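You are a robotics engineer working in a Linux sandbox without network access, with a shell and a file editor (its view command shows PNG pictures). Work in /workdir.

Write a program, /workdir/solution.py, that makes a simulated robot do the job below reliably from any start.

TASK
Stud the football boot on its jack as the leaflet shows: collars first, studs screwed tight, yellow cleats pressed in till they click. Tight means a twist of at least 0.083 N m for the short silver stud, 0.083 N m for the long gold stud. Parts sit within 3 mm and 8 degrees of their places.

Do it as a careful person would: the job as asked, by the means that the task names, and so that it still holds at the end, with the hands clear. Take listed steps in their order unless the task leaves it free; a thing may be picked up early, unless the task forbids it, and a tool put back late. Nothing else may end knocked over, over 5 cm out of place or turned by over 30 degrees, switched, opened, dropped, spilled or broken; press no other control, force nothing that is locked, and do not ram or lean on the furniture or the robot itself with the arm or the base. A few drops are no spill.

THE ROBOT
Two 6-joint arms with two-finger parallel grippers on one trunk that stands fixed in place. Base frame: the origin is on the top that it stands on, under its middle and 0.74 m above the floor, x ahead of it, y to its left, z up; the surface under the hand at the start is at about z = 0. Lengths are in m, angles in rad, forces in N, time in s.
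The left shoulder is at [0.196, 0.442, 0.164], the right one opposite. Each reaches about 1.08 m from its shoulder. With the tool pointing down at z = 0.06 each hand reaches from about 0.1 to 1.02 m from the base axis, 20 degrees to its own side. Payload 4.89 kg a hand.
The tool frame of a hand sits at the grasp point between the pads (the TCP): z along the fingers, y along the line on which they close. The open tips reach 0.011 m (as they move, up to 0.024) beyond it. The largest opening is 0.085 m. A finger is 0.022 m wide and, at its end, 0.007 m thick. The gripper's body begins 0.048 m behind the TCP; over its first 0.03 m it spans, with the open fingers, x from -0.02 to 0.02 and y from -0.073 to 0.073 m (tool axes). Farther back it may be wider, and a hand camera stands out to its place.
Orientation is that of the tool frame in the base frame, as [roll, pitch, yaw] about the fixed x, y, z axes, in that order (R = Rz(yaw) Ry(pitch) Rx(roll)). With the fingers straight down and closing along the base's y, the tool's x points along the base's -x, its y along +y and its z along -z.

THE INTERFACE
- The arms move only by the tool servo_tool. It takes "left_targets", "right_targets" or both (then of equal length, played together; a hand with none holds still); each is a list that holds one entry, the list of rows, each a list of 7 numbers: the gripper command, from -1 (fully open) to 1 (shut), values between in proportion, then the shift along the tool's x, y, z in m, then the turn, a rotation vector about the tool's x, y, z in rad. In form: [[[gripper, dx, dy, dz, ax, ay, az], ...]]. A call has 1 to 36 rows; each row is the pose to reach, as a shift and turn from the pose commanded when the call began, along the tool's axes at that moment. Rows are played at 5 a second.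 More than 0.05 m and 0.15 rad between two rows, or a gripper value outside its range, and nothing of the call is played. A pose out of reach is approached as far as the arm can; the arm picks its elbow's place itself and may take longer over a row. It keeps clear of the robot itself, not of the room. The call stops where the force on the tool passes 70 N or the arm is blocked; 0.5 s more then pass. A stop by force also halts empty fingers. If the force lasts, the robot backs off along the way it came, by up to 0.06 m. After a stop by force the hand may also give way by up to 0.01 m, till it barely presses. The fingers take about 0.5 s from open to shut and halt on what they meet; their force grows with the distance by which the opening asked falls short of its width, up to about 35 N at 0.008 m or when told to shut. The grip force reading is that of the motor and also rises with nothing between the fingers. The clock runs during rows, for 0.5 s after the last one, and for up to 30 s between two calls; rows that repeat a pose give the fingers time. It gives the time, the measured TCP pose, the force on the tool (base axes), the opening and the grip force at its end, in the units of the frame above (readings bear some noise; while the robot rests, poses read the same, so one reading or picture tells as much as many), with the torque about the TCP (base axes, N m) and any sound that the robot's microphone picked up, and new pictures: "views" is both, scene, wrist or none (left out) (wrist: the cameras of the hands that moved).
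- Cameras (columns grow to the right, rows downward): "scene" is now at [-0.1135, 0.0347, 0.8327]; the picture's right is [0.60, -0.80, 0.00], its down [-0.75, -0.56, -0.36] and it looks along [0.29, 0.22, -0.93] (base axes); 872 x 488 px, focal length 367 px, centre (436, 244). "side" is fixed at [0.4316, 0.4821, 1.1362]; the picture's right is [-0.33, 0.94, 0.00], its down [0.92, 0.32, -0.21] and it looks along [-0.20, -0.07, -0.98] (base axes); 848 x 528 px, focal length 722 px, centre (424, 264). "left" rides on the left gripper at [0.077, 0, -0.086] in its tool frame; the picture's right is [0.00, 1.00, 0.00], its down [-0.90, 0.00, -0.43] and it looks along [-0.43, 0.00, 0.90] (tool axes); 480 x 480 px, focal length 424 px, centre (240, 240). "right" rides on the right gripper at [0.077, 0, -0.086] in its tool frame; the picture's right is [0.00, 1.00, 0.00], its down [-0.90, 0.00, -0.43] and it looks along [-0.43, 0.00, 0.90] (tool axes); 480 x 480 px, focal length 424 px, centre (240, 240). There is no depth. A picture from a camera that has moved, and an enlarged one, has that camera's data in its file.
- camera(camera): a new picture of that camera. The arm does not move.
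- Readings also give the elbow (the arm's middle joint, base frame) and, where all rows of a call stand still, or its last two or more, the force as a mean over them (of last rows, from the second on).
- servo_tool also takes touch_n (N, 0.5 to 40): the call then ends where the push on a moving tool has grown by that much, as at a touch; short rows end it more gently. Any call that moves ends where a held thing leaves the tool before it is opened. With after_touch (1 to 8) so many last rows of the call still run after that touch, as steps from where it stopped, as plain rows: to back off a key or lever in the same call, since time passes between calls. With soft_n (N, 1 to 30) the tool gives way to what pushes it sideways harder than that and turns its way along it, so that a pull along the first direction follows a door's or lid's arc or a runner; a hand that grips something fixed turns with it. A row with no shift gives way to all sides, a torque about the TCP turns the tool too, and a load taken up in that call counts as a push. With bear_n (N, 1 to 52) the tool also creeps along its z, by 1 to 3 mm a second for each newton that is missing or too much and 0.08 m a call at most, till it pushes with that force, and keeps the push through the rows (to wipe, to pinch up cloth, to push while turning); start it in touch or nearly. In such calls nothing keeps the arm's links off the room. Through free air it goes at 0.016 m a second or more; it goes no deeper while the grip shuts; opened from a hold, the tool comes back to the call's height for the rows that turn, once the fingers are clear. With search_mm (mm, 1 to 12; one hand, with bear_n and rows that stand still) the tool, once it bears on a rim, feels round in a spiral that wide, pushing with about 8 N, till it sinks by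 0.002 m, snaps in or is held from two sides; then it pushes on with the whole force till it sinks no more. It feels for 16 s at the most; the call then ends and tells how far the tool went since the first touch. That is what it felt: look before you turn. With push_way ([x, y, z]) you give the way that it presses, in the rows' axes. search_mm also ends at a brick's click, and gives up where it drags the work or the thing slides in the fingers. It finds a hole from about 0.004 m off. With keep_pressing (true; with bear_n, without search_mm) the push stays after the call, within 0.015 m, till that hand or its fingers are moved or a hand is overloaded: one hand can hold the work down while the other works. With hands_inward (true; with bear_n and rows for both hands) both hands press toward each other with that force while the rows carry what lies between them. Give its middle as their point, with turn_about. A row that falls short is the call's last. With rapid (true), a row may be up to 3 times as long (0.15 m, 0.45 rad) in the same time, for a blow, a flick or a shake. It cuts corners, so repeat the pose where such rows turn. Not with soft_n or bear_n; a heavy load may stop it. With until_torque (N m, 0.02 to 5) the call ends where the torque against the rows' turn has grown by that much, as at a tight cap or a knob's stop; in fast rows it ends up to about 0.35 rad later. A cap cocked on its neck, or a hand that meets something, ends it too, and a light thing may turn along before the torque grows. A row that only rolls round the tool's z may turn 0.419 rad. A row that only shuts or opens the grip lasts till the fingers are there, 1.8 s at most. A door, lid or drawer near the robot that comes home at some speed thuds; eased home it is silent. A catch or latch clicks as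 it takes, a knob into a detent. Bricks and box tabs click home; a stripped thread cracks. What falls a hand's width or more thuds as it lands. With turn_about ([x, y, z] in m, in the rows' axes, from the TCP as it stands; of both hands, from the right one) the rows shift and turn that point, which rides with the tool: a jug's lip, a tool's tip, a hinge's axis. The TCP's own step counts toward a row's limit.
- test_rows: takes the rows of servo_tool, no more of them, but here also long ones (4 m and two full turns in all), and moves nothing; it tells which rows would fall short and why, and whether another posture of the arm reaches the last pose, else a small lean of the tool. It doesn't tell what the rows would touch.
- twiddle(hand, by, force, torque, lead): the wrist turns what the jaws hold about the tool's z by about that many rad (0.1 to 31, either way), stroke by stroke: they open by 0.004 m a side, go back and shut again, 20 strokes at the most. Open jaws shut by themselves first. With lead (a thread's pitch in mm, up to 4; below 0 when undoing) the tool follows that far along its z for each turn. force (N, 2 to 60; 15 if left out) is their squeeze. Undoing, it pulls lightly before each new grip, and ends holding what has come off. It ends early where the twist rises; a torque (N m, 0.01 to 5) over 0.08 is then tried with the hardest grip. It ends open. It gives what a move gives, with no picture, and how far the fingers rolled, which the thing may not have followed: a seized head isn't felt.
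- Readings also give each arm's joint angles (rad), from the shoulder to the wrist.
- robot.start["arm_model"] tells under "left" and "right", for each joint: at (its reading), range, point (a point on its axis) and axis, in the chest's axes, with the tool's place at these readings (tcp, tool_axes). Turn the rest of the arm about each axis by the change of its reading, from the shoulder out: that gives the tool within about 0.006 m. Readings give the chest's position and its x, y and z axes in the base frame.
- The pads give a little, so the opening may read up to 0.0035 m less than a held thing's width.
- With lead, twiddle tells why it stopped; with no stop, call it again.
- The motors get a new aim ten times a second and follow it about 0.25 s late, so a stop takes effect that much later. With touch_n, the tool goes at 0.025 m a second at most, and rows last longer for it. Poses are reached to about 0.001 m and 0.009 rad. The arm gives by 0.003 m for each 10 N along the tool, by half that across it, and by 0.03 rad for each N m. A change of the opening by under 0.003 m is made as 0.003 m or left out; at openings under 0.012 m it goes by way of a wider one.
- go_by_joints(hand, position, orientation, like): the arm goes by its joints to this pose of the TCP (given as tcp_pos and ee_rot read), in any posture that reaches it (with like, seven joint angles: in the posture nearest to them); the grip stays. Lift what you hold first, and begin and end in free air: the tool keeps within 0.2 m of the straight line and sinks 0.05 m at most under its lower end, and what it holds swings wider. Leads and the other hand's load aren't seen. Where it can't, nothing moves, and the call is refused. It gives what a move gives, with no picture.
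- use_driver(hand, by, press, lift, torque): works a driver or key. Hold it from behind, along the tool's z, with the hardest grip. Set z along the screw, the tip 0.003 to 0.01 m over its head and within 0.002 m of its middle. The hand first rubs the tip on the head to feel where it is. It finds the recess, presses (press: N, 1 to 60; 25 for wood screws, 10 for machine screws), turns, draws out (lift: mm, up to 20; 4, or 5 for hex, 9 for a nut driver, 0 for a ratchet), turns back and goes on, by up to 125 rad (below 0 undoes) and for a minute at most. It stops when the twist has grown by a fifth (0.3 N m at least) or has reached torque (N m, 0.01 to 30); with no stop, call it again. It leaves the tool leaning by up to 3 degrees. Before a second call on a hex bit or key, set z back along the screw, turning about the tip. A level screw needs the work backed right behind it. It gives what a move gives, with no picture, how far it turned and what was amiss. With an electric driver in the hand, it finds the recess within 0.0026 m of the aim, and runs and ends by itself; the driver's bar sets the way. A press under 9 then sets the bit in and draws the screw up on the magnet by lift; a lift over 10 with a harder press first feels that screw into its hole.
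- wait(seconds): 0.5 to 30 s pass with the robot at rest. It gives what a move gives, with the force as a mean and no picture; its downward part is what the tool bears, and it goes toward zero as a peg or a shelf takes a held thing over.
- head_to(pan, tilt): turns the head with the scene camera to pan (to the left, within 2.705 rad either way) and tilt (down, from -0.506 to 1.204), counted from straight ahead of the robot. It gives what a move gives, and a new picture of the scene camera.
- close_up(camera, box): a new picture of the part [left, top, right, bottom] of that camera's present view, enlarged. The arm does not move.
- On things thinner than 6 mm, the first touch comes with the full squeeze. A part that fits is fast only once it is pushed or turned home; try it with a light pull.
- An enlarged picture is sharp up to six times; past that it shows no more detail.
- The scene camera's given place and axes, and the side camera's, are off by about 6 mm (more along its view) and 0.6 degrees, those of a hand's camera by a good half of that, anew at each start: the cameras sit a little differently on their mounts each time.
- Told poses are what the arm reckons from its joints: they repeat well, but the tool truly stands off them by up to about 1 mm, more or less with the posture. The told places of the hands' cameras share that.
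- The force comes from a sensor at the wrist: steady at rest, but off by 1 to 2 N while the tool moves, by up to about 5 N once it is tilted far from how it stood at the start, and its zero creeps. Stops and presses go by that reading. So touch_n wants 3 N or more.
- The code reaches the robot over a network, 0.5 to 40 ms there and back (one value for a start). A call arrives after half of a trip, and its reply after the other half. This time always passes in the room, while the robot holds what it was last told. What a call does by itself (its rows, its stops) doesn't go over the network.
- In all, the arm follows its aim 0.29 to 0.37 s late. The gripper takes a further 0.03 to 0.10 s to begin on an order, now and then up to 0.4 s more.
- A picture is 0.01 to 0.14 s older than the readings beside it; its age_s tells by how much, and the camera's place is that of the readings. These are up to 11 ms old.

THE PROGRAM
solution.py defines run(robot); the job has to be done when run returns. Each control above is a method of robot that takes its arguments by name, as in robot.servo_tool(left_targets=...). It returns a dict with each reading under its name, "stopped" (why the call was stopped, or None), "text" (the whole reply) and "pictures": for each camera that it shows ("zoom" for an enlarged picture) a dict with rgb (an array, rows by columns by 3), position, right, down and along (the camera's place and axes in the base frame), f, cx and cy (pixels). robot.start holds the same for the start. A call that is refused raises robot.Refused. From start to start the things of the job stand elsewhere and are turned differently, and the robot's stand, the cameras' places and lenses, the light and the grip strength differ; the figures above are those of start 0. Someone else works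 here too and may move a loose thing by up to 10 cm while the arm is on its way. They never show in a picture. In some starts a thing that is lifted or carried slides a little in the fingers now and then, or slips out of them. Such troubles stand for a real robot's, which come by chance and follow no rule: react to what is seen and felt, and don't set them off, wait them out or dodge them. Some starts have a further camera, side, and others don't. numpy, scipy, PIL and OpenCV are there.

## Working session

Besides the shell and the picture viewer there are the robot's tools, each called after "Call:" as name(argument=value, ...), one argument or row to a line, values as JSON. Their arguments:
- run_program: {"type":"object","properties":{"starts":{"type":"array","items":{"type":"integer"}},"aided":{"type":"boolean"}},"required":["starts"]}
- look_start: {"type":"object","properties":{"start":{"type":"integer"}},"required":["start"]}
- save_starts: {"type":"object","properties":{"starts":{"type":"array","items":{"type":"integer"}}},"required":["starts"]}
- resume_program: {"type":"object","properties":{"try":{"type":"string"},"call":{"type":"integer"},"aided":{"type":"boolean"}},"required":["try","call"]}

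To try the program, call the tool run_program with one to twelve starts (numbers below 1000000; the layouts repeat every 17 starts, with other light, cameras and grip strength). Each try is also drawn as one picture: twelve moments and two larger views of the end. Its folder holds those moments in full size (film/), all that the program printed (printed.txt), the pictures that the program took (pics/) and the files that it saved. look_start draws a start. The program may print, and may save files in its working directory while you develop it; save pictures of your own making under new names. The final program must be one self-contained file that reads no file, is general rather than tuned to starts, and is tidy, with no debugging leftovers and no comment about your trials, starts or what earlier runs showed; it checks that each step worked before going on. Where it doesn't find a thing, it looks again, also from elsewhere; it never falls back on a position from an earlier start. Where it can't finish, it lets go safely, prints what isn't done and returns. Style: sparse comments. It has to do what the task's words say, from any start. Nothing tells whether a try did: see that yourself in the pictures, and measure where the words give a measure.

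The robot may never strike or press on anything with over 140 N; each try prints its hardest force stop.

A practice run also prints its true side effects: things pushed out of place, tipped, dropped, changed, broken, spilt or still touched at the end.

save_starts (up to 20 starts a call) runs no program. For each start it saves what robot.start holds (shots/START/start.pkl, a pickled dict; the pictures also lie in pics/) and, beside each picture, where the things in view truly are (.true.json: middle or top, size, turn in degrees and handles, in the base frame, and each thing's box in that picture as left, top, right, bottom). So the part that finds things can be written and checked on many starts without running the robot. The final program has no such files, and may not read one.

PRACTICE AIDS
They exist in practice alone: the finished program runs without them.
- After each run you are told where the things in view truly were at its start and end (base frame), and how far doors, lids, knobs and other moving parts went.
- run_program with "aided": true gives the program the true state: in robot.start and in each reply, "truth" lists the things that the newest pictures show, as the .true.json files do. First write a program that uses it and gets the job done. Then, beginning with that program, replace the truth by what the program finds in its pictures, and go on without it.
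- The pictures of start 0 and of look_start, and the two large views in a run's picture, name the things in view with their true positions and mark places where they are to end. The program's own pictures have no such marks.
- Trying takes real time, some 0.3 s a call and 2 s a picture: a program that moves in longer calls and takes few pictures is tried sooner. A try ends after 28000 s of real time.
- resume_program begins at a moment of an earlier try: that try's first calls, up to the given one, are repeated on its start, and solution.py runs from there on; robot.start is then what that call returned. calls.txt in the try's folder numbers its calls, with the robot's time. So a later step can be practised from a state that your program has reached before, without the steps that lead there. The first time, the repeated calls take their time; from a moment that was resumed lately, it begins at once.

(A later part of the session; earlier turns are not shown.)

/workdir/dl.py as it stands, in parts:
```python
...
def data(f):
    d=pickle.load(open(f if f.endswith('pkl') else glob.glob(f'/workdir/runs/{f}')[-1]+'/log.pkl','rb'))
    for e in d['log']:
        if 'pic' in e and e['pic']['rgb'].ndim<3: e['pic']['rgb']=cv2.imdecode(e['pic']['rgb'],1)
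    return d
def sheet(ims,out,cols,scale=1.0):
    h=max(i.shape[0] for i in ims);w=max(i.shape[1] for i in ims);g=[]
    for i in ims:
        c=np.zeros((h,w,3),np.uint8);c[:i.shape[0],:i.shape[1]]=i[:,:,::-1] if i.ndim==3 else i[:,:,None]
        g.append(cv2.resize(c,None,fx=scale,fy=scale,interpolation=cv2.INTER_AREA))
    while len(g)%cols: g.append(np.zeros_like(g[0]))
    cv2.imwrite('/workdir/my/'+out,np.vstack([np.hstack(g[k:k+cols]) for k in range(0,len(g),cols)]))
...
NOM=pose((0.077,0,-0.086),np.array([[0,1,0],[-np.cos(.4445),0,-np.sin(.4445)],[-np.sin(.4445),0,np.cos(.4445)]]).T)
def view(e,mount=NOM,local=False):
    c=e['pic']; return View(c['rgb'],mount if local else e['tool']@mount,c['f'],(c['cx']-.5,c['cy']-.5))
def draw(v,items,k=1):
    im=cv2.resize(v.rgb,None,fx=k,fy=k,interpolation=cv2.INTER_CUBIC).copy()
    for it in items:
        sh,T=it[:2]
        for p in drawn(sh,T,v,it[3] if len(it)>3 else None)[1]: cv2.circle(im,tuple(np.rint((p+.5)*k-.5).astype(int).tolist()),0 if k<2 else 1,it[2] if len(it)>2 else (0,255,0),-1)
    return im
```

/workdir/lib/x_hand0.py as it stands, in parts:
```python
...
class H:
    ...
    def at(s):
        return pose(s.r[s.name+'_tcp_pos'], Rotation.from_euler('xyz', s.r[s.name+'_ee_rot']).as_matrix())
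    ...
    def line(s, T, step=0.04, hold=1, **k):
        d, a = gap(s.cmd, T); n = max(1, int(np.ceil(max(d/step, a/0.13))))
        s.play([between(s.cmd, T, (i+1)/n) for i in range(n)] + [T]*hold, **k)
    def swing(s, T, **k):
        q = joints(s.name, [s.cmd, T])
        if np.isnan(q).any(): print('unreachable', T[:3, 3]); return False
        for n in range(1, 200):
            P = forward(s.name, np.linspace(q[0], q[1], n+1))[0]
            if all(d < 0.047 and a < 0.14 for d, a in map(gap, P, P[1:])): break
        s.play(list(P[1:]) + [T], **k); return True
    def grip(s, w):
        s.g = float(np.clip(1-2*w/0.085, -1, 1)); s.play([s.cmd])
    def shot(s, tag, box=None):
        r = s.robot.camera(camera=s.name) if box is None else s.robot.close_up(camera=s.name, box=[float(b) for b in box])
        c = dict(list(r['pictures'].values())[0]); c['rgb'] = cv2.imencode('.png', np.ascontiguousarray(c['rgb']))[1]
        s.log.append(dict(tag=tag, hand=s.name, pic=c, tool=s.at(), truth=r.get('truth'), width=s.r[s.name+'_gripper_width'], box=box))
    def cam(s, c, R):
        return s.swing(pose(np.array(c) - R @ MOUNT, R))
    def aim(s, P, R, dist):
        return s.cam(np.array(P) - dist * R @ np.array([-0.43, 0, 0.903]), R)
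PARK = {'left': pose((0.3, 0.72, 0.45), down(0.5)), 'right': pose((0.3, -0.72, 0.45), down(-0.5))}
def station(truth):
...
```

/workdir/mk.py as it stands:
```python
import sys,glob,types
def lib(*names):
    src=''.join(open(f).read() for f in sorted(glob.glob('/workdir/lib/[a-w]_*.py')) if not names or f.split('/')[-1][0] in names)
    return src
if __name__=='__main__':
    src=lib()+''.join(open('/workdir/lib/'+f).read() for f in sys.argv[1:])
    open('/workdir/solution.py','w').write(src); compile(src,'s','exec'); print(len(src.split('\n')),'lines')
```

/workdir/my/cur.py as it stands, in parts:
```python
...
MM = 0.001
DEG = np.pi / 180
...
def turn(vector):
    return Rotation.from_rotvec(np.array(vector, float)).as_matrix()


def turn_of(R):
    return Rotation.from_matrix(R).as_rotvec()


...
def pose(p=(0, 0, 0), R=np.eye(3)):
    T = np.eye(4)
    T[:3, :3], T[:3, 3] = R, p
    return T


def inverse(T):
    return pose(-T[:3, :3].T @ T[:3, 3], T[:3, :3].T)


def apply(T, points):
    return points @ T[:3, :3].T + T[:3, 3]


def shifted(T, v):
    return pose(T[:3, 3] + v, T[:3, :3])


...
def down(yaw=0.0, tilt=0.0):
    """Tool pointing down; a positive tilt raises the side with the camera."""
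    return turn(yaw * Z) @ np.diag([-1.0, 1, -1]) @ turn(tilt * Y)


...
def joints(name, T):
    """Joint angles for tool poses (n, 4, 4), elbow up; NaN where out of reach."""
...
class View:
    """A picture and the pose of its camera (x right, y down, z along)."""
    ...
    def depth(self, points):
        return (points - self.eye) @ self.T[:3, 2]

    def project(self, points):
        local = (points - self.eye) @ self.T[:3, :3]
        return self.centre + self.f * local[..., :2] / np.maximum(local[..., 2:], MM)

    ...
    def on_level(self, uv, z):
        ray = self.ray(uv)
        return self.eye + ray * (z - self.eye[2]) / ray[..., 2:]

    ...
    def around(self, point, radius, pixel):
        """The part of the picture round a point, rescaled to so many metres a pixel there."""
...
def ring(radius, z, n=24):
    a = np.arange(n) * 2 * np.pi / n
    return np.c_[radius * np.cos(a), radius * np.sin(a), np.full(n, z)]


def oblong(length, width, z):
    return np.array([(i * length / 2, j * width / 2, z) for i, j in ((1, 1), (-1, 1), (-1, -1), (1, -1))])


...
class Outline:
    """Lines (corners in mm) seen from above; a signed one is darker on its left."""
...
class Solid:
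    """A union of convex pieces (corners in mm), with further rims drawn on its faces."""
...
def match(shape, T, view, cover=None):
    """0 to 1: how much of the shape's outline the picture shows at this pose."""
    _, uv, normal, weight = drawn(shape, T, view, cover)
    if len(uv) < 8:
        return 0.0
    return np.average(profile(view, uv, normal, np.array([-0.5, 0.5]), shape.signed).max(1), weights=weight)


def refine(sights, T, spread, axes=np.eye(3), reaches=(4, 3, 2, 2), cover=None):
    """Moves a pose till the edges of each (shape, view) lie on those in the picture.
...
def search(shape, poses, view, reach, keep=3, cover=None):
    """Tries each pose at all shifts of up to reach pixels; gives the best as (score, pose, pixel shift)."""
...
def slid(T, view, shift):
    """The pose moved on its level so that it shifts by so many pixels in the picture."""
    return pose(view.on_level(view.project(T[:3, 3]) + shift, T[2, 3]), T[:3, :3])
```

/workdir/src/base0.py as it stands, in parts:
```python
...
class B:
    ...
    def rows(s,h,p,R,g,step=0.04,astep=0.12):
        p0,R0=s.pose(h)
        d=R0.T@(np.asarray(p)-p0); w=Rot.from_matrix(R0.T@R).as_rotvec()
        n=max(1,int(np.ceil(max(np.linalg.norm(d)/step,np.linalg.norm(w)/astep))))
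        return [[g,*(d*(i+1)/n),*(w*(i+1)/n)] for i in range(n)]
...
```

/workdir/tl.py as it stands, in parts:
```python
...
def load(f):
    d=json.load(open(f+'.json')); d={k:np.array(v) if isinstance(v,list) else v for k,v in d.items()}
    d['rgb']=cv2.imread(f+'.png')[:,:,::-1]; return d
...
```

```bash
cd /workdir; cat > fc2.py <<'E'
from dl import *
M=pickle.load(open('my/ba.pkl','rb'))
def strips(inner,root,far=None):
    right=np.array([(11,inner+5.08,root+28),(11,inner+5.08,root),(11,inner,root),(11,inner,root+34)])
    L=[right,right[::-1]*[1,-1,1]]
    return Outline(L,step=.3,closed=False)
def calib(d,h,io=44.3,ro=-26.3,ish=.77,rs=-13.3,useshut=True):
    OPEN,SHUT=strips(io,ro),strips(ish,rs)
    E=[e for e in d['log'] if e['tag']=='finger' and e['hand']==h]
    v=view([e for e in d['log'] if e['tag']=='holder' and e['hand']==h][0],NOM,True)
    sc,T,sh=search(OPEN,[pose(v.T[:3,2]*k*MM) for k in range(-14,15,2)],v,45)[0]
    T=shifted(T,v.T[:3,:2]@sh*v.depth(apply(T,OPEN.points.mean(0)))/v.f)
    sp=[.005]*3+[.01]*3
    T=refine([(OPEN,v)],T,sp,reaches=(6,4,3,2))
    S=[(OPEN,view(e,NOM,True)) for e in E[:2]]+[(SHUT,view(E[2],NOM,True))]*useshut
    T=refine(S,T,sp,reaches=(6,4,3,2,2))
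    return inverse(T)@NOM,sc,[match(a,T,b) for a,b in S]
if __name__=='__main__':
  for us in (True,False):
   out=[]
   for s in (2,5,12,15):
    d=data(f'011_start{s}')
    for h in ('right','left'):
        m,sc,q=calib(d,h,useshut=us); D=m@inverse(M[s,h]); out.append(np.r_[(apply(D,np.array([0,0,.02]))-[0,0,.02])/MM,turn_of(D[:3,:3])/DEG])
        print(s,h[0],'%.2f'%sc,np.round(q,2),out[-1].round(2),(turn_of((inverse(NOM)@m)[:3,:3])/DEG).round(2))
   print(np.mean(out,0).round(2),np.std(out,0).round(2))
E
python3 fc2.py
```

```text
2 r 0.76 [0.89 0.9  0.83] [ 0.3  -0.04 -0.14  0.06 -0.01 -0.22] [ 0.15  0.37 -0.48]
2 l 0.82 [0.94 0.93 0.62] [ 0.01 -0.09  3.56  0.    0.12 -0.31] [ 0.1   0.33 -0.22]
5 r 0.81 [0.91 0.88 0.71] [ 0.35  0.04 -0.28 -0.07 -0.04  0.42] [ 0.07 -0.56  0.35]
5 l 0.79 [0.86 0.89 0.76] [-0.17 -0.49  0.76 -0.26  0.1  -0.21] [ 0.1   0.23 -0.25]
12 r 0.78 [0.87 0.93 0.65] [-0.19 -0.18  2.76  0.05  0.24 -0.24] [-0.1  -0.25 -0.16]
12 l 0.81 [0.87 0.93 0.7 ] [-0.07 -0.03  4.13 -0.07  0.08  0.3 ] [ 0.13 -0.18  0.09]
15 r 0.68 [0.89 0.92 0.63] [ 0.16 -0.23  4.16 -0.05 -0.06 -0.29] [ 0.11 -0.1   0.11]
15 l 0.86 [0.84 0.88 0.59] [-0.15  0.19  7.77  0.22  0.04 -0.15] [-0.26 -0.02 -0.34]
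[ 0.03 -0.1   2.84 -0.02  0.06 -0.09] [0.2  0.19 2.53 0.13 0.09 0.26]
2 r 0.76 [0.91 0.9 ] [ 0.29  0.02 -0.1   0.1  -0.03 -0.01] [ 0.13  0.23 -0.31]
2 l 0.82 [0.94 0.93] [ 0.02 -0.    3.63  0.02  0.15 -0.06] [ 0.13  0.21 -0.  ]
5 r 0.81 [0.91 0.9 ] [ 0.31 -0.05 -0.23 -0.1  -0.1   0.11] [ 0.01 -0.4   0.09]
5 l 0.79 [0.89 0.89] [-0.14 -0.4   0.82 -0.23  0.12  0.07] [ 0.13  0.08 -0.01]
12 r 0.78 [0.87 0.93] [-0.19 -0.16  2.73  0.06  0.24 -0.18] [-0.1  -0.29 -0.12]
12 l 0.81 [0.87 0.93] [-0.12 -0.17  4.39 -0.08  0.03 -0.11] [ 0.08  0.   -0.27]
15 r 0.68 [0.89 0.92] [ 0.16 -0.18  4.23 -0.04 -0.06 -0.16] [ 0.11 -0.16  0.22]
15 l 0.86 [0.84 0.88] [-0.17  0.2   7.71  0.26  0.02 -0.08] [-0.28 -0.08 -0.29]
[ 0.02 -0.1   2.9  -0.    0.05 -0.05] [0.19 0.17 2.52 0.14 0.11 0.1 ]
```

```bash
cd /workdir; python3 - <<'E'
s=open('fc2.py').read()
s=s.replace("    T=refine(S,T,sp,reaches=(6,4,3,2,2))\n","    T=refine(S,T,sp,reaches=(6,4,3))\n    T=max((T@pose(z*MM*Z) for z in np.arange(-12,12,.3)),key=lambda t:sum(match(a,t,b) for a,b in S))\n    T=refine(S,T,sp,reaches=(4,3,2,2))\n")
open('fc2.py','w').write(s)
E
time python3 fc2.py
```

```text
2 r 0.76 [0.89 0.9  0.83] [ 0.3  -0.04 -0.14  0.06 -0.01 -0.22] [ 0.15  0.37 -0.48]
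2 l 0.82 [0.87 0.9  0.73] [ 0.02 -0.09 -0.37  0.01  0.14 -0.3 ] [ 0.12  0.32 -0.21]
5 r 0.81 [0.91 0.88 0.71] [ 0.35  0.04 -0.28 -0.07 -0.04  0.42] [ 0.06 -0.56  0.35]
5 l 0.79 [0.86 0.89 0.76] [-0.17 -0.49  0.76 -0.26  0.09 -0.21] [ 0.1   0.23 -0.25]
12 r 0.78 [0.88 0.89 0.77] [-0.19 -0.17 -0.82  0.04  0.25 -0.24] [-0.09 -0.24 -0.16]
12 l 0.81 [0.9  0.88 0.82] [-0.04 -0.04  0.76 -0.06  0.14  0.3 ] [ 0.19 -0.19  0.08]
15 r 0.68 [0.86 0.87 0.74] [ 0.17 -0.22  0.17 -0.07 -0.04 -0.3 ] [ 0.13 -0.07  0.12]
15 l 0.86 [0.84 0.88 0.78] [-0.14  0.18  0.    0.25  0.06 -0.13] [-0.24 -0.05 -0.34]
[ 0.04 -0.1   0.01 -0.01  0.07 -0.09] [0.2  0.19 0.51 0.14 0.1  0.26]
2 r 0.76 [0.91 0.9 ] [ 0.29  0.02 -0.1   0.1  -0.03 -0.01] [ 0.13  0.24 -0.31]
2 l 0.82 [0.94 0.93] [ 0.02 -0.01  2.13  0.02  0.15 -0.07] [ 0.13  0.21 -0.01]
5 r 0.81 [0.91 0.9 ] [ 0.31 -0.05 -0.23 -0.1  -0.1   0.11] [ 0.01 -0.4   0.09]
5 l 0.79 [0.89 0.89] [-0.14 -0.4   0.82 -0.23  0.12  0.07] [ 0.13  0.08 -0.01]
12 r 0.78 [0.87 0.93] [-0.19 -0.15  2.7   0.06  0.24 -0.14] [-0.1  -0.31 -0.08]
12 l 0.81 [0.87 0.93] [-0.12 -0.16  4.36 -0.08  0.03 -0.07] [ 0.08 -0.01 -0.24]
15 r 0.68 [0.89 0.92] [ 0.16 -0.17  2.73 -0.04 -0.06 -0.13] [ 0.11 -0.17  0.26]
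15 l 0.86 [0.86 0.89] [-0.16  0.23  2.75  0.26  0.03 -0.  ] [-0.27 -0.12 -0.22]
[ 0.02 -0.09  1.9  -0.    0.05 -0.03] [0.19 0.17 1.5  0.14 0.11 0.08]
real	0m10.044s
user	0m11.704s
sys	0m0.195s
```

```bash
cd /workdir; cat > lib/c_parts.py <<'E'


# ------------------------------------------------------------------- parts
# Each part's frame has z up as it sits on the boot, and its origin on the face it sits on.

def stud_shape(length):
    return Solid([[ring(7.5, 0, 6), ring(7.5, length, 6)],
                  [ring(6.2, length), ring(5.3, length + 2.4), ring(2, length + 3)],
                  [ring(2.35, 0, 16), ring(2.35, -9.3, 16), ring(1.3, -10.6, 16)]])


CLEAT_SHAPE = Solid([[oblong(20, 8, 0), oblong(19.3, 7.6, 8), oblong(14, 3, 12)],
                     [oblong(12, 4, 0), oblong(12, 4, -4), oblong(9.5, 2, -6)]])
COLLAR_SHAPE = Solid([[ring(9.8, 0), ring(8.15, 7)]], rims=[(ring(5, 7), Z), (ring(5, 0), -Z)])
E
cat > ft.py <<'E'
from dl import *
import json,time
def jv(f):
    d=json.load(open(f+'.json')); return View(cv2.imread(f+'.png')[:,:,::-1].copy(),pose(d['position'],np.c_[d['right'],d['down'],d['along']]),d['f'],(d['cx']-.5,d['cy']-.5))
if __name__=='__main__':
  R='runs/004_start4/pics/'; S8,S13=stud_shape(8),stud_shape(13); ims=[]
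  side=turn(90*DEG*X)
  for f,sh,z,base,mid in (('003',S13,6.5,side,3),('006',CLEAT_SHAPE,4,side,3),('008',CLEAT_SHAPE,4,side,3),('013',CLEAT_SHAPE,4,side,3),('017',S8,6.5,side,0),('038',COLLAR_SHAPE,8,np.eye(3),0),('044',COLLAR_SHAPE,16,np.eye(3),0),('042',COLLAR_SHAPE,13,turn(30*DEG*X),0)):
    v=jv(R+f+'_zoom'); t=time.time(); c=v.on_level((240,240) if f!='042' else (330,240),z*MM)
    w=v.around(c,.024,.3*MM)
    P=[pose(c,turn(a*DEG*Z)@base)@pose(-mid*MM*Z) for a in range(0,360,6)]
    r=search(sh,P,w,25); T=slid(r[0][1],w,r[0][2]); t=time.time()-t
    T=refine([(sh,w)],T,[.005,.005,.005,.05,.05,.2])
    T=refine([(sh,v)],T,[.005,.005,.005,.05,.05,.2],reaches=(8,5,3,2))
    print(f,'%.2f'%t,[round(x[0],2) for x in r],'%.2f'%match(sh,T,v),T[:3,3]/MM,np.degrees(np.arcsin(T[2,:3])).round(1))
    ims.append(draw(v,[(sh,T,(0,0,255))],2))
  sheet(ims,'a.png',4,.5)
E
python3 ft.py
```

```text
003 0.06 [0.82, 0.77, 0.67] 0.84 [ 528.6411 -221.8254    1.5641] [ 0.3 89.  -0.9]
006 0.04 [0.76, 0.71, 0.64] 0.80 [ 584.9853 -260.1912   -0.8489] [ 1.5 87.9  1.5]
008 0.06 [0.73, 0.66, 0.6] 0.74 [ 584.3182 -259.9646    5.2373] [-0.6 89.2 -0.5]
013 0.07 [0.81, 0.78, 0.74] 0.77 [ 578.8435 -259.6132    4.5205] [-0.3 89.1  0.9]
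017 0.07 [0.6, 0.59, 0.57] 0.61 [ 257.3229 -205.75      2.7435] [-0.4 87.8 -2.2]
038 0.06 [0.92, 0.92, 0.92] 0.92 [371.7975 247.8436   9.2257] [-0.  -0.1 89.9]
044 0.06 [0.88, 0.88, 0.88] 0.90 [396.3144 339.0678  15.028 ] [-0.1 -0.4 89.6]
042 0.05 [0.84, 0.82, 0.81] 0.90 [351.2482 339.6267  11.4685] [ 0.7 26.4 63.6]
```

View /workdir/my/a.png

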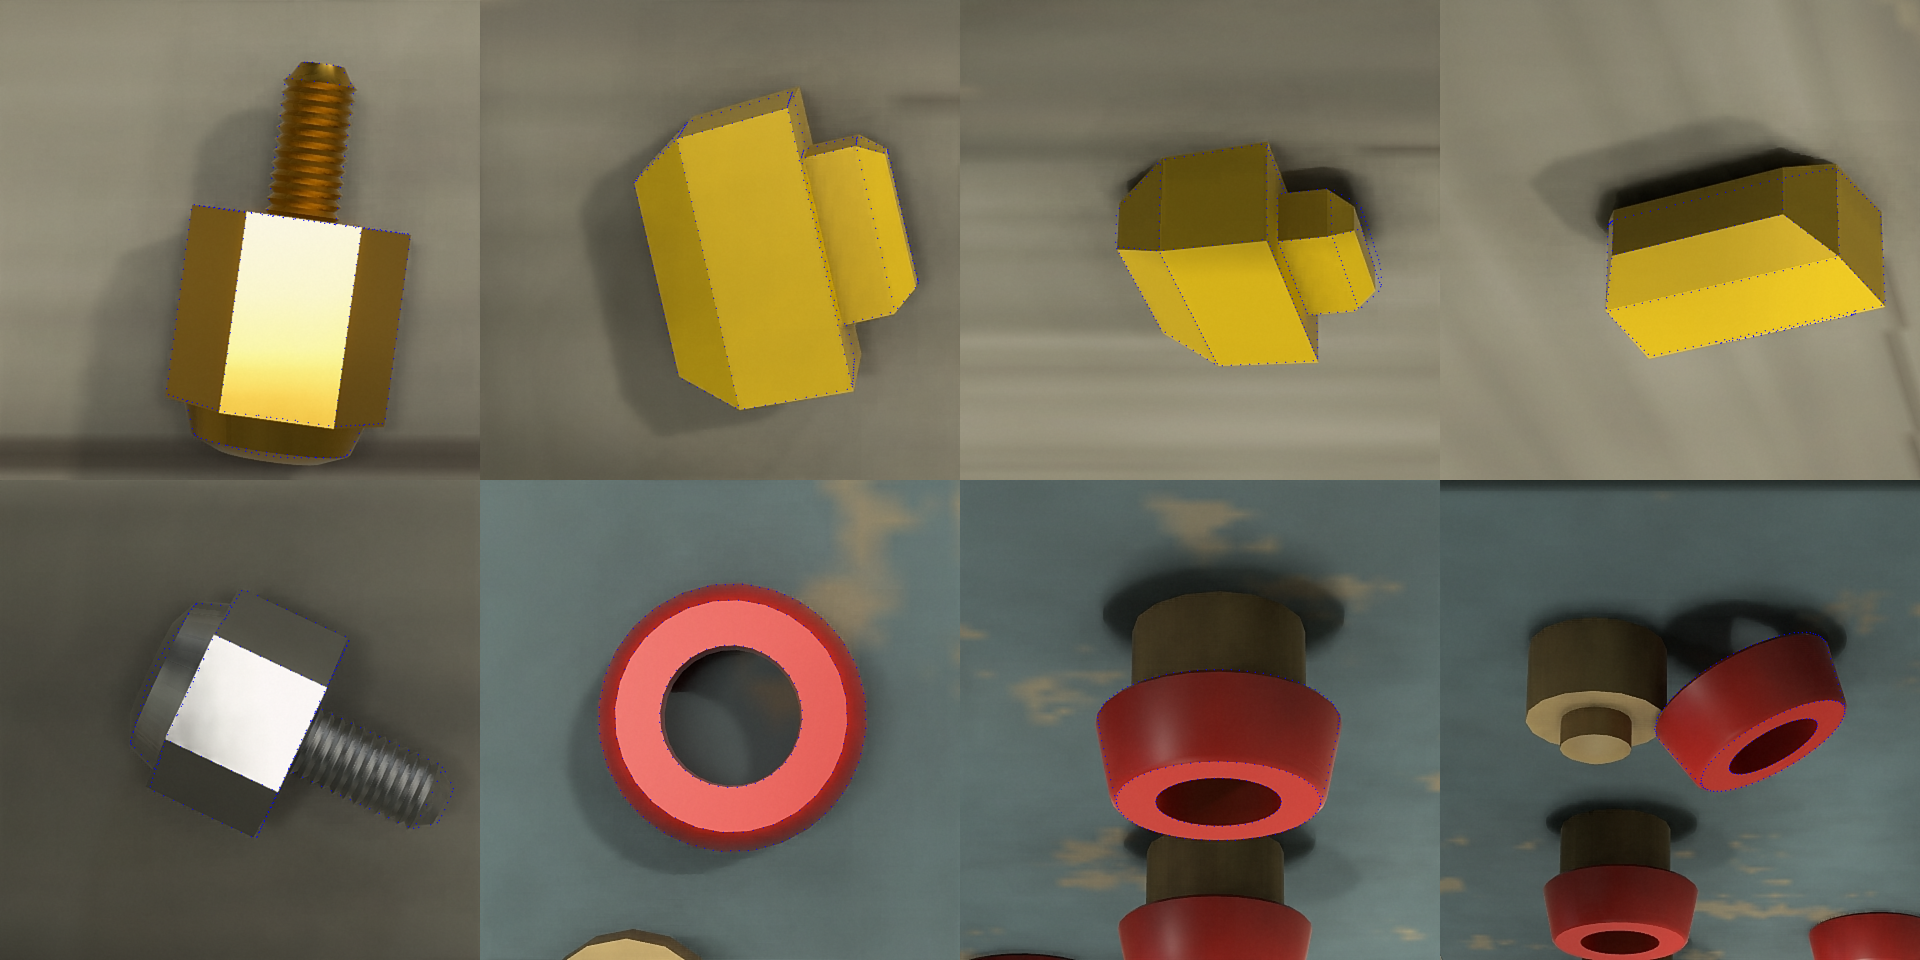

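```bash
cd /workdir; cat > st.py <<'E'
from dl import *
import fc2,time
def detail(view):
    grey=np.log(view.rgb.astype(np.float32).mean(2)+20)
    return cv2.GaussianBlur(grey,(0,0),0.8)-cv2.GaussianBlur(grey,(0,0),2.5)
def relief(ref, others):
    mine=detail(ref); theirs=[detail(o) for o in others]
    corners=np.float32([[0,0],[479,0],[0,479],[479,479]])
    levels=ref.eye[2]-1/np.linspace(1/(ref.eye[2]+.03),1/(ref.eye[2]-.32),80)
    box=lambda a: cv2.GaussianBlur(a,(0,0),2.0)
    cost=np.zeros((len(levels),480,480),np.float32); e0=box(mine*mine)
    for k,z in enumerate(levels):
        for o,g in zip(others,theirs):
            H=cv2.getPerspectiveTransform(corners,np.float32(o.project(ref.on_level(corners,z))))
            w=cv2.warpPerspective(g,H,(480,480),flags=cv2.INTER_LINEAR|cv2.WARP_INVERSE_MAP)
            cost[k]+=box((mine-w)**2)/(e0+box(w*w)+1e-5)/len(others)
    k=cost[1:-1].argmin(0)+1; v,u=np.indices(k.shape)
    low,best,high=(cost[k+d,v,u] for d in (-1,0,1))
    rival=np.where(abs(np.arange(len(levels))[:,None,None]-k)>3,cost,9).min(0)
    good=(best<.15)&(rival>2*best+.08)&(abs(mine)>.025)
    z=np.interp(k+np.clip(.5*(low-high)/np.maximum(low+high-2*best,1e-6),-.5,.5),np.arange(len(levels)),levels)
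    return ref.on_level(np.c_[u[good],v[good]],z[good][:,None])
def hmap(P):
    im=np.zeros((450,750),np.float32)-1
    ij=np.rint(np.c_[(0.85-P[:,0])/.002,(0.75-P[:,1])/.002]).astype(int); ok=(ij>=0).all(1)&(ij<im.shape).all(1)
    np.maximum.at(im,tuple(ij[ok].T),P[ok,2])
    c=cv2.applyColorMap(np.clip(np.sqrt(im.clip(0)/.3)*255,0,255).astype(np.uint8),cv2.COLORMAP_TURBO)[:,:,::-1].copy(); c[im<-.5]=255; c[(im>-.5)&(im<.006)]=190
    return c
if __name__=='__main__':
    ims=[]
    for s in (2,5,12,15):
        d=data(f'011_start{s}'); P=[]
        for h in ('right','left'):
            m=fc2.calib(d,h)[0]; V=[view(e,m) for e in d['log'] if e['tag']=='stereo' and e['hand']==h]; t=time.time()
            P+=[relief(V[i],V[i+1:i+3]) for i in (0,3)]
        print(time.time()-t,[len(p) for p in P]); ims.append(hmap(np.vstack(P)))
    sheet(ims,'a.png',2)
E
python3 st.py
```

```text
1.3473632335662842 [29159, 18107, 33421, 38333]
1.0029687881469727 [40323, 21988, 18857, 32293]
1.6453101634979248 [24803, 20875, 28369, 10573]
1.5365984439849854 [14771, 21498, 19110, 19818]
```

View /workdir/my/a.png

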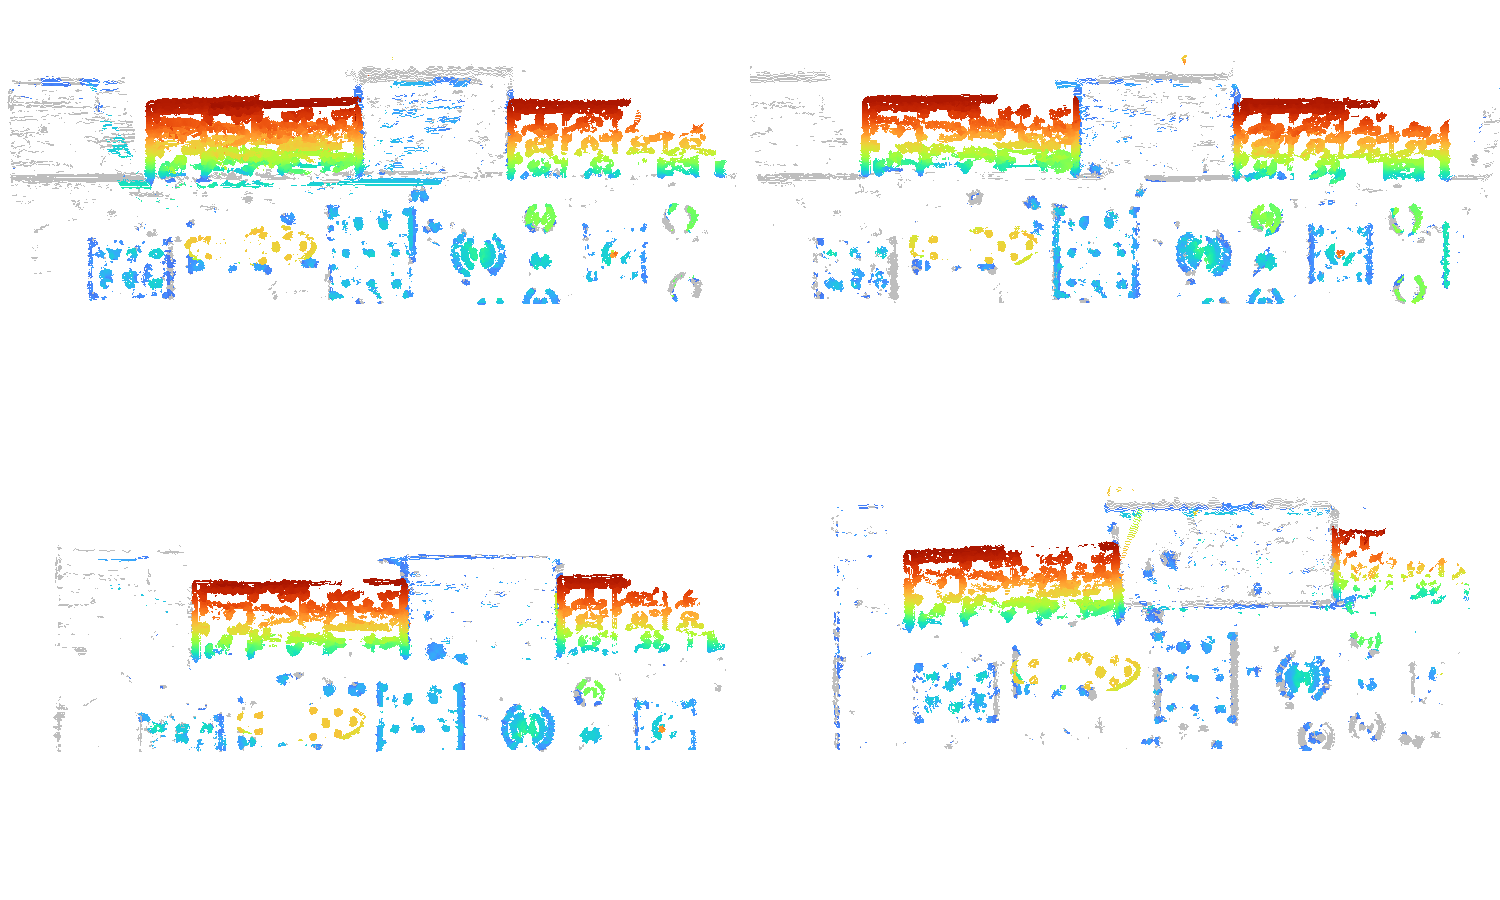

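```bash
cd /workdir; cat > lib/x_boot.py <<'E'

def run(robot):
    log = []
    L, R = H(robot, 'left', log), H(robot, 'right', log)
    cx, cy = station(robot.start['truth']); holder = np.array([cx+0.03, cy-0.48, 0.016]); boot = np.array([cx+0.04, cy-0.24, 0.118])
    for h in (L, R):
        h.line(pose([*h.cmd[:2, 3], 0.45], h.cmd[:3, :3])); h.swing(PARK[h.name])
    def fingers(h):
        h.shot('holder'); h.shot('finger', (0, 280, 160, 440)); h.shot('finger', (320, 280, 480, 440))
        h.grip(0); h.shot('finger', (160, 270, 320, 430)); h.grip(0.085)
    h = R
    h.cam((0.3, -0.2, 0.47), down(0, 10*DEG)); h.aim(holder, down(0, 0), 0.40); h.aim(holder, down(0, 0), 0.25); fingers(h)
    h.aim(holder, down(0, 0), 0.4)
    for P, yaw, tilt, d in ((boot-.05*Y, 0, 0, .25), (boot+.06*Y, 0, 0, .25), (boot-.05*Y, 90, 0, .25), (boot-.05*Y, 90, -20, .25), (boot-.06*Y-.04*Z, 90, -40, .27), (boot-.06*Y-.05*Z, 80, -52, .27), (boot-.06*Y-.05*Z, 45, -50, .25)):
        if h.aim(P, down(yaw*DEG, tilt*DEG), d): h.shot('boot')
    h.line(shifted(h.cmd, .2*Z)); h.swing(PARK[h.name])
    h = L
    h.cam((0.3, 0.2, 0.47), down(0, 10*DEG)); h.aim(holder, down(0, 0), 0.40); h.aim(holder, down(0, 0), 0.25); fingers(h)
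    h.aim(holder, down(0, 0), 0.42)
    for P, yaw, tilt, d in ((boot, 0, 22, .34), (boot+.03*X, 0, 30, .3), (boot, 0, 0, .34), (boot-.04*Z, -10, -25, .28), (boot-.05*Z-.04*Y, -30, -48, .25), (boot-.05*Z, -40, -48, .25)):
        if h.aim(P, down(yaw*DEG, tilt*DEG), d): h.shot('boot')
    h.line(shifted(h.cmd, .25*Z)); h.swing(pose((0.4, 0.42, 0.3), down()))
    pickle.dump(dict(log=log, station=(cx, cy), truth=robot.start['truth']), open('log.pkl', 'wb'))
    for yaw in (-90, 0, 90):
      for tilt in (-15, 0, 15):
        out = []
        for r in (0.16, 0.18, 0.2, 0.22, 0.24, 0.26, 0.28):
            T = pose((0.06+r, 0.42, 0.035), down(yaw*DEG, tilt*DEG)); rows = []
            for W in (shifted(T, .1*Z), T):
                D = inverse(h.cmd) @ W; rows.append([float(x) for x in (0.3, *D[:3, 3], *turn_of(D[:3, :3]))])
            a = robot.test_rows(left_targets=[rows]); q = joints('left', [T])[0]
            out.append('%.2f:%s' % (q[2], 'ok' if 'every row' in a['text'] else a['text'].split('(row')[-1][4:32]))
        print(yaw, tilt, out)
    print(a)
E
python3 mk.py x_hand0.py x_boot.py
```

```text
447 lines
```

Call:
run_program(
  starts=[13],
  aided=true,
)

```text
start 13: the program ran to its end; ended at 67 s after 117 calls; force stops 0; side effects: none; picture: runs/012_start13/film.png
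truly, at the start (base frame, m): red stud collar middle [0.337, 0.304, 0.016], turned -93.0 degrees; red stud collar middle [0.335, 0.34, 0.02], turned -90.0 degrees; red stud collar middle [0.35, 0.392, 0.016], turned -84.0 degrees; red stud collar middle [0.378, 0.291, 0.012], turned -93.0 degrees; red stud collar middle [0.382, 0.341, 0.016], turned -98.0 degrees; red stud collar middle [0.395, 0.39, 0.02], turned -90.0 degrees; short silver stud middle [0.274, -0.182, 0.006], turned 167.0 degrees; short silver stud middle [0.261, 0.077, 0.006], turned -151.0 degrees; short silver stud middle [0.282, 0.123, 0.006], turned 129.0 degrees; short silver stud middle [0.395, -0.27, 0.006], turned -53.0 degrees; long gold stud middle [0.349, 0.03, 0.006], turned 26.0 degrees; long gold stud middle [0.217, -0.231, 0.006], turned 72.0 degrees; yellow cleat middle [0.516, 0.009, 0.004], turned 36.0 degrees; yellow cleat middle [0.481, 0.065, 0.004], turned -88.0 degrees; leaflet middle [0.639, 0.1, 0.133], turned -90.0 degrees; small brush wheel middle [0.395, -0.355, 0.017], turned -90.0 degrees
truly, at the end (base frame, m): red stud collar middle [0.337, 0.304, 0.016], turned -93.0 degrees; red stud collar middle [0.335, 0.34, 0.02], turned -90.0 degrees; red stud collar middle [0.35, 0.392, 0.016], turned -84.0 degrees; red stud collar middle [0.378, 0.291, 0.012], turned -93.0 degrees; red stud collar middle [0.382, 0.341, 0.016], turned -98.0 degrees; red stud collar middle [0.395, 0.39, 0.02], turned -90.0 degrees; short silver stud middle [0.274, -0.182, 0.006], turned 167.0 degrees; short silver stud middle [0.261, 0.077, 0.006], turned -151.0 degrees; short silver stud middle [0.282, 0.123, 0.006], turned 129.0 degrees; short silver stud middle [0.395, -0.27,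 0.006], turned -53.0 degrees; long gold stud middle [0.349, 0.03, 0.006], turned 26.0 degrees; long gold stud middle [0.217, -0.231, 0.006], turned 72.0 degrees; yellow cleat middle [0.516, 0.009, 0.004], turned 36.0 degrees; yellow cleat middle [0.481, 0.065, 0.004], turned -88.0 degrees; red sanding sleeve middle [0.325, -0.77, 0.03], turned -90.0 degrees; leaflet middle [0.639, 0.1, 0.133], turned -90.0 degrees
 the robot', '2.77:ok', '2.74:ok', '2.70:ok', '2.66:ok']
{'stopped': None, 'text': 'every row is in reach', 'every row is in reach': '', 'truth': [{'name': 'red stud collar', 'centre': [0.337, 0.304, 0.016], 'size': [0.02, 0.019, 0.007], 'yaw': -93.0, 'tilt': 29, 'foot_top_z': [0.008, 0.024]}, {'name': 'red stud collar', 'centre': [0.335, 0.34, 0.02], 'size': [0.02, 0.019, 0.007], 'yaw': -90.0, 'tilt': 0, 'foot_top_z': [0.016, 0.023]}, {'name': 'red stud collar', 'centre': [0.35, 0.392, 0.016], 'size': [0.02, 0.019, 0.007], 'yaw': -84.0, 'tilt': 29, 'foot_top_z': [0.008, 0.023]}, {'name': 'red stud collar', 'centre': [0.378, 0.291, 0.012], 'size': [0.02, 0.019, 0.007], 'yaw': -93.0, 'tilt': 0, 'foot_top_z': [0.008, 0.015]}, {'name': 'red stud collar', 'centre': [0.382, 0.341, 0.016], 'size': [0.02, 0.019, 0.007], 'yaw': -98.0, 'tilt': 33, 'foot_top_z': [0.008, 0.024]}, {'name': 'red stud collar', 'centre': [0.395, 0.39, 0.02], 'size': [0.02, 0.019, 0.007], 'yaw': -90.0, 'tilt': 0, 'foot_top_z': [0.016, 0.023]}, {'name': 'short silver stud', 'centre': [0.274, -0.182, 0.006], 'size': [0.013, 0.015, 0.022], 'yaw': 167.0, 'tilt': 90, 'foot_top_z': [0.0, 0.013]}, {'name': 'short silver stud', 'centre': [0.261, 0.077, 0.006], 'size': [0.013, 0.015, 0.022], 'yaw': -151.0, 'tilt': 90, 'foot_top_z': [0.0, 0.013]}, {'name': 'short silver stud', 'centre': [0.282, 0.123,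 0.006], 'size': [0.013, 0.015, 0.022], 'yaw': 129.0, 'tilt': 90, 'foot_top_z': [0.0, 0.013]}, {'name': 'short silver stud', 'centre': [0.395, -0.27, 0.006], 'size': [0.013, 0.015, 0.022], 'yaw': -53.0, 'tilt': 90, 'foot_top_z': [0.0, 0.013]}, {'name': 'long gold stud', 'centre': [0.349, 0.03, 0.006], 'size': [0.013, 0.015, 0.027], 'yaw': 26.0, 'tilt': 90, 'foot_top_z': [0.0, 0.013]}, {'name': 'long gold stud', 'centre': [0.217, -0.231, 0.006], 'size': [0.013, 0.015, 0.027], 'yaw': 72.0, 'tilt': 90, 'foot_top_z': [0.0, 0.013]}, {'name': 'yellow cleat', 'centre': [0.516, 0.009, 0.004], 'size': [0.008, 0.02, 0.018], 'yaw': 36.0, 'tilt': 91, 'foot_top_z': [0.0, 0.009]}, {'name': 'yellow cleat', 'centre': [0.481, 0.065, 0.004], 'size': [0.008, 0.02, 0.018], 'yaw': -88.0, 'tilt': 91, 'foot_top_z': [0.0, 0.009]}, {'name': 'red sanding sleeve', 'centre': [0.325, -0.77, 0.03], 'size': [0.055, 0.055, 0.059], 'yaw': -90.0, 'tilt': 0, 'foot_top_z': [0.0, 0.059]}, {'name': 'leaflet', 'centre': [0.639, 0.1, 0.133], 'size': [0.42, 0.193, 0.265], 'yaw': -90.0, 'tilt': 0, 'foot_top_z': [0.0, 0.265]}], 'pictures': {}}
```

```bash
cd /workdir; head -n -1 runs/012_start13/printed.txt | cut -c1-260; python3 - <<'E'
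from dl import *
d=data('012_start13')
sheet([e['pic']['rgb'] for e in d['log'] if e['tag']=='boot'],'a.png',5,.8)
E
```

```text
off 0.01001380087840982 0.08717653555326531 [0.2974 0.1221 0.1388] t angles: [-1.255, -0.272, 0.0, 1.538, 1.265, 1.569, -0.754]
right_elbow: [0.0311, -0.3089, 0.5729]
left joints allow a turn about the tool's z of: [3.142, -2.967]
chest position: [0.0001, -0.0001, 0.1639]
chest axes: [[1.0, 0.0, 0.0], [0.0, 1.0, 0.0], [0.0, 0.0, 1.0]]
head pan, tilt: [0.222, 1.119]
off 0.06353341757812422 0.23646556386745785 [0.3098 0.1799 0.1388] t angles: [-1.255, -0.272, 0.0, 1.538, 1.265, 1.569, -0.754]
right_elbow: [0.0311, -0.3089, 0.5729]
left joints allow a turn about the tool's z of: [3.142, -2.967]
chest position: [0.0001, -0.0001, 0.1639]
chest axes: [[1.0, 0.0, 0.0], [0.0, 1.0, 0.0], [0.0, 0.0, 1.0]]
head pan, tilt: [0.222, 1.119]
-90 -15 ['2.83:the arm would meet the robot', '2.82:the arm would meet the robot', '2.80:the arm would meet the robot', '2.77:ok', '2.74:ok', '2.70:ok', '2.66:ok']
-90 0 ['2.87:the arm would meet the robot', '2.87:the arm would meet the robot', '2.85:the arm would meet the robot', '2.82:the arm would meet the robot', '2.78:ok', '2.74:ok', '2.69:ok']
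-90 15 ['2.93:the arm would meet the robot', '2.91:the arm would meet the robot', '2.88:the arm would meet the robot', '2.84:the arm would meet the robot', '2.79:the arm would meet the robot', '2.75:ok', '2.70:ok']
0 -15 ['nan:the arm would meet the robot', 'nan:the arm would meet the robot', '2.86:the arm would meet the robot', '2.93:the arm would meet the robot', '2.94:the arm would meet the robot', '2.92:the arm would meet the robot', '2.88:the arm would meet the robo
0 0 ['2.87:the arm would meet the robot', '2.87:the arm would meet the robot', '2.85:the arm would meet the robot', '2.82:the arm would meet the robot', '2.78:ok', '2.74:ok', '2.69:ok']
0 15 ['2.78:the arm would meet the robot', '2.74:ok', '2.70:ok', '2.66:ok', '2.61:ok', '2.56:ok', '2.52:ok']
90 -15 ['2.93:the arm would meet the robot', '2.91:the arm would meet the robot', '2.88:the arm would meet the robot', '2.84:the arm would meet the robot', '2.79:the arm would meet the robot', '2.75:ok', '2.70:ok']
90 0 ['2.87:the arm would meet the robot', '2.87:the arm would meet the robot', '2.85:the arm would meet the robot', '2.82:the arm would meet the robot', '2.78:ok', '2.74:ok', '2.69:ok']
90 15 ['2.83:the arm would meet the robot', '2.82:the arm would meet the robot', '2.80:the arm would meet the robot', '2.77:ok', '2.74:ok', '2.70:ok', '2.66:ok']
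```

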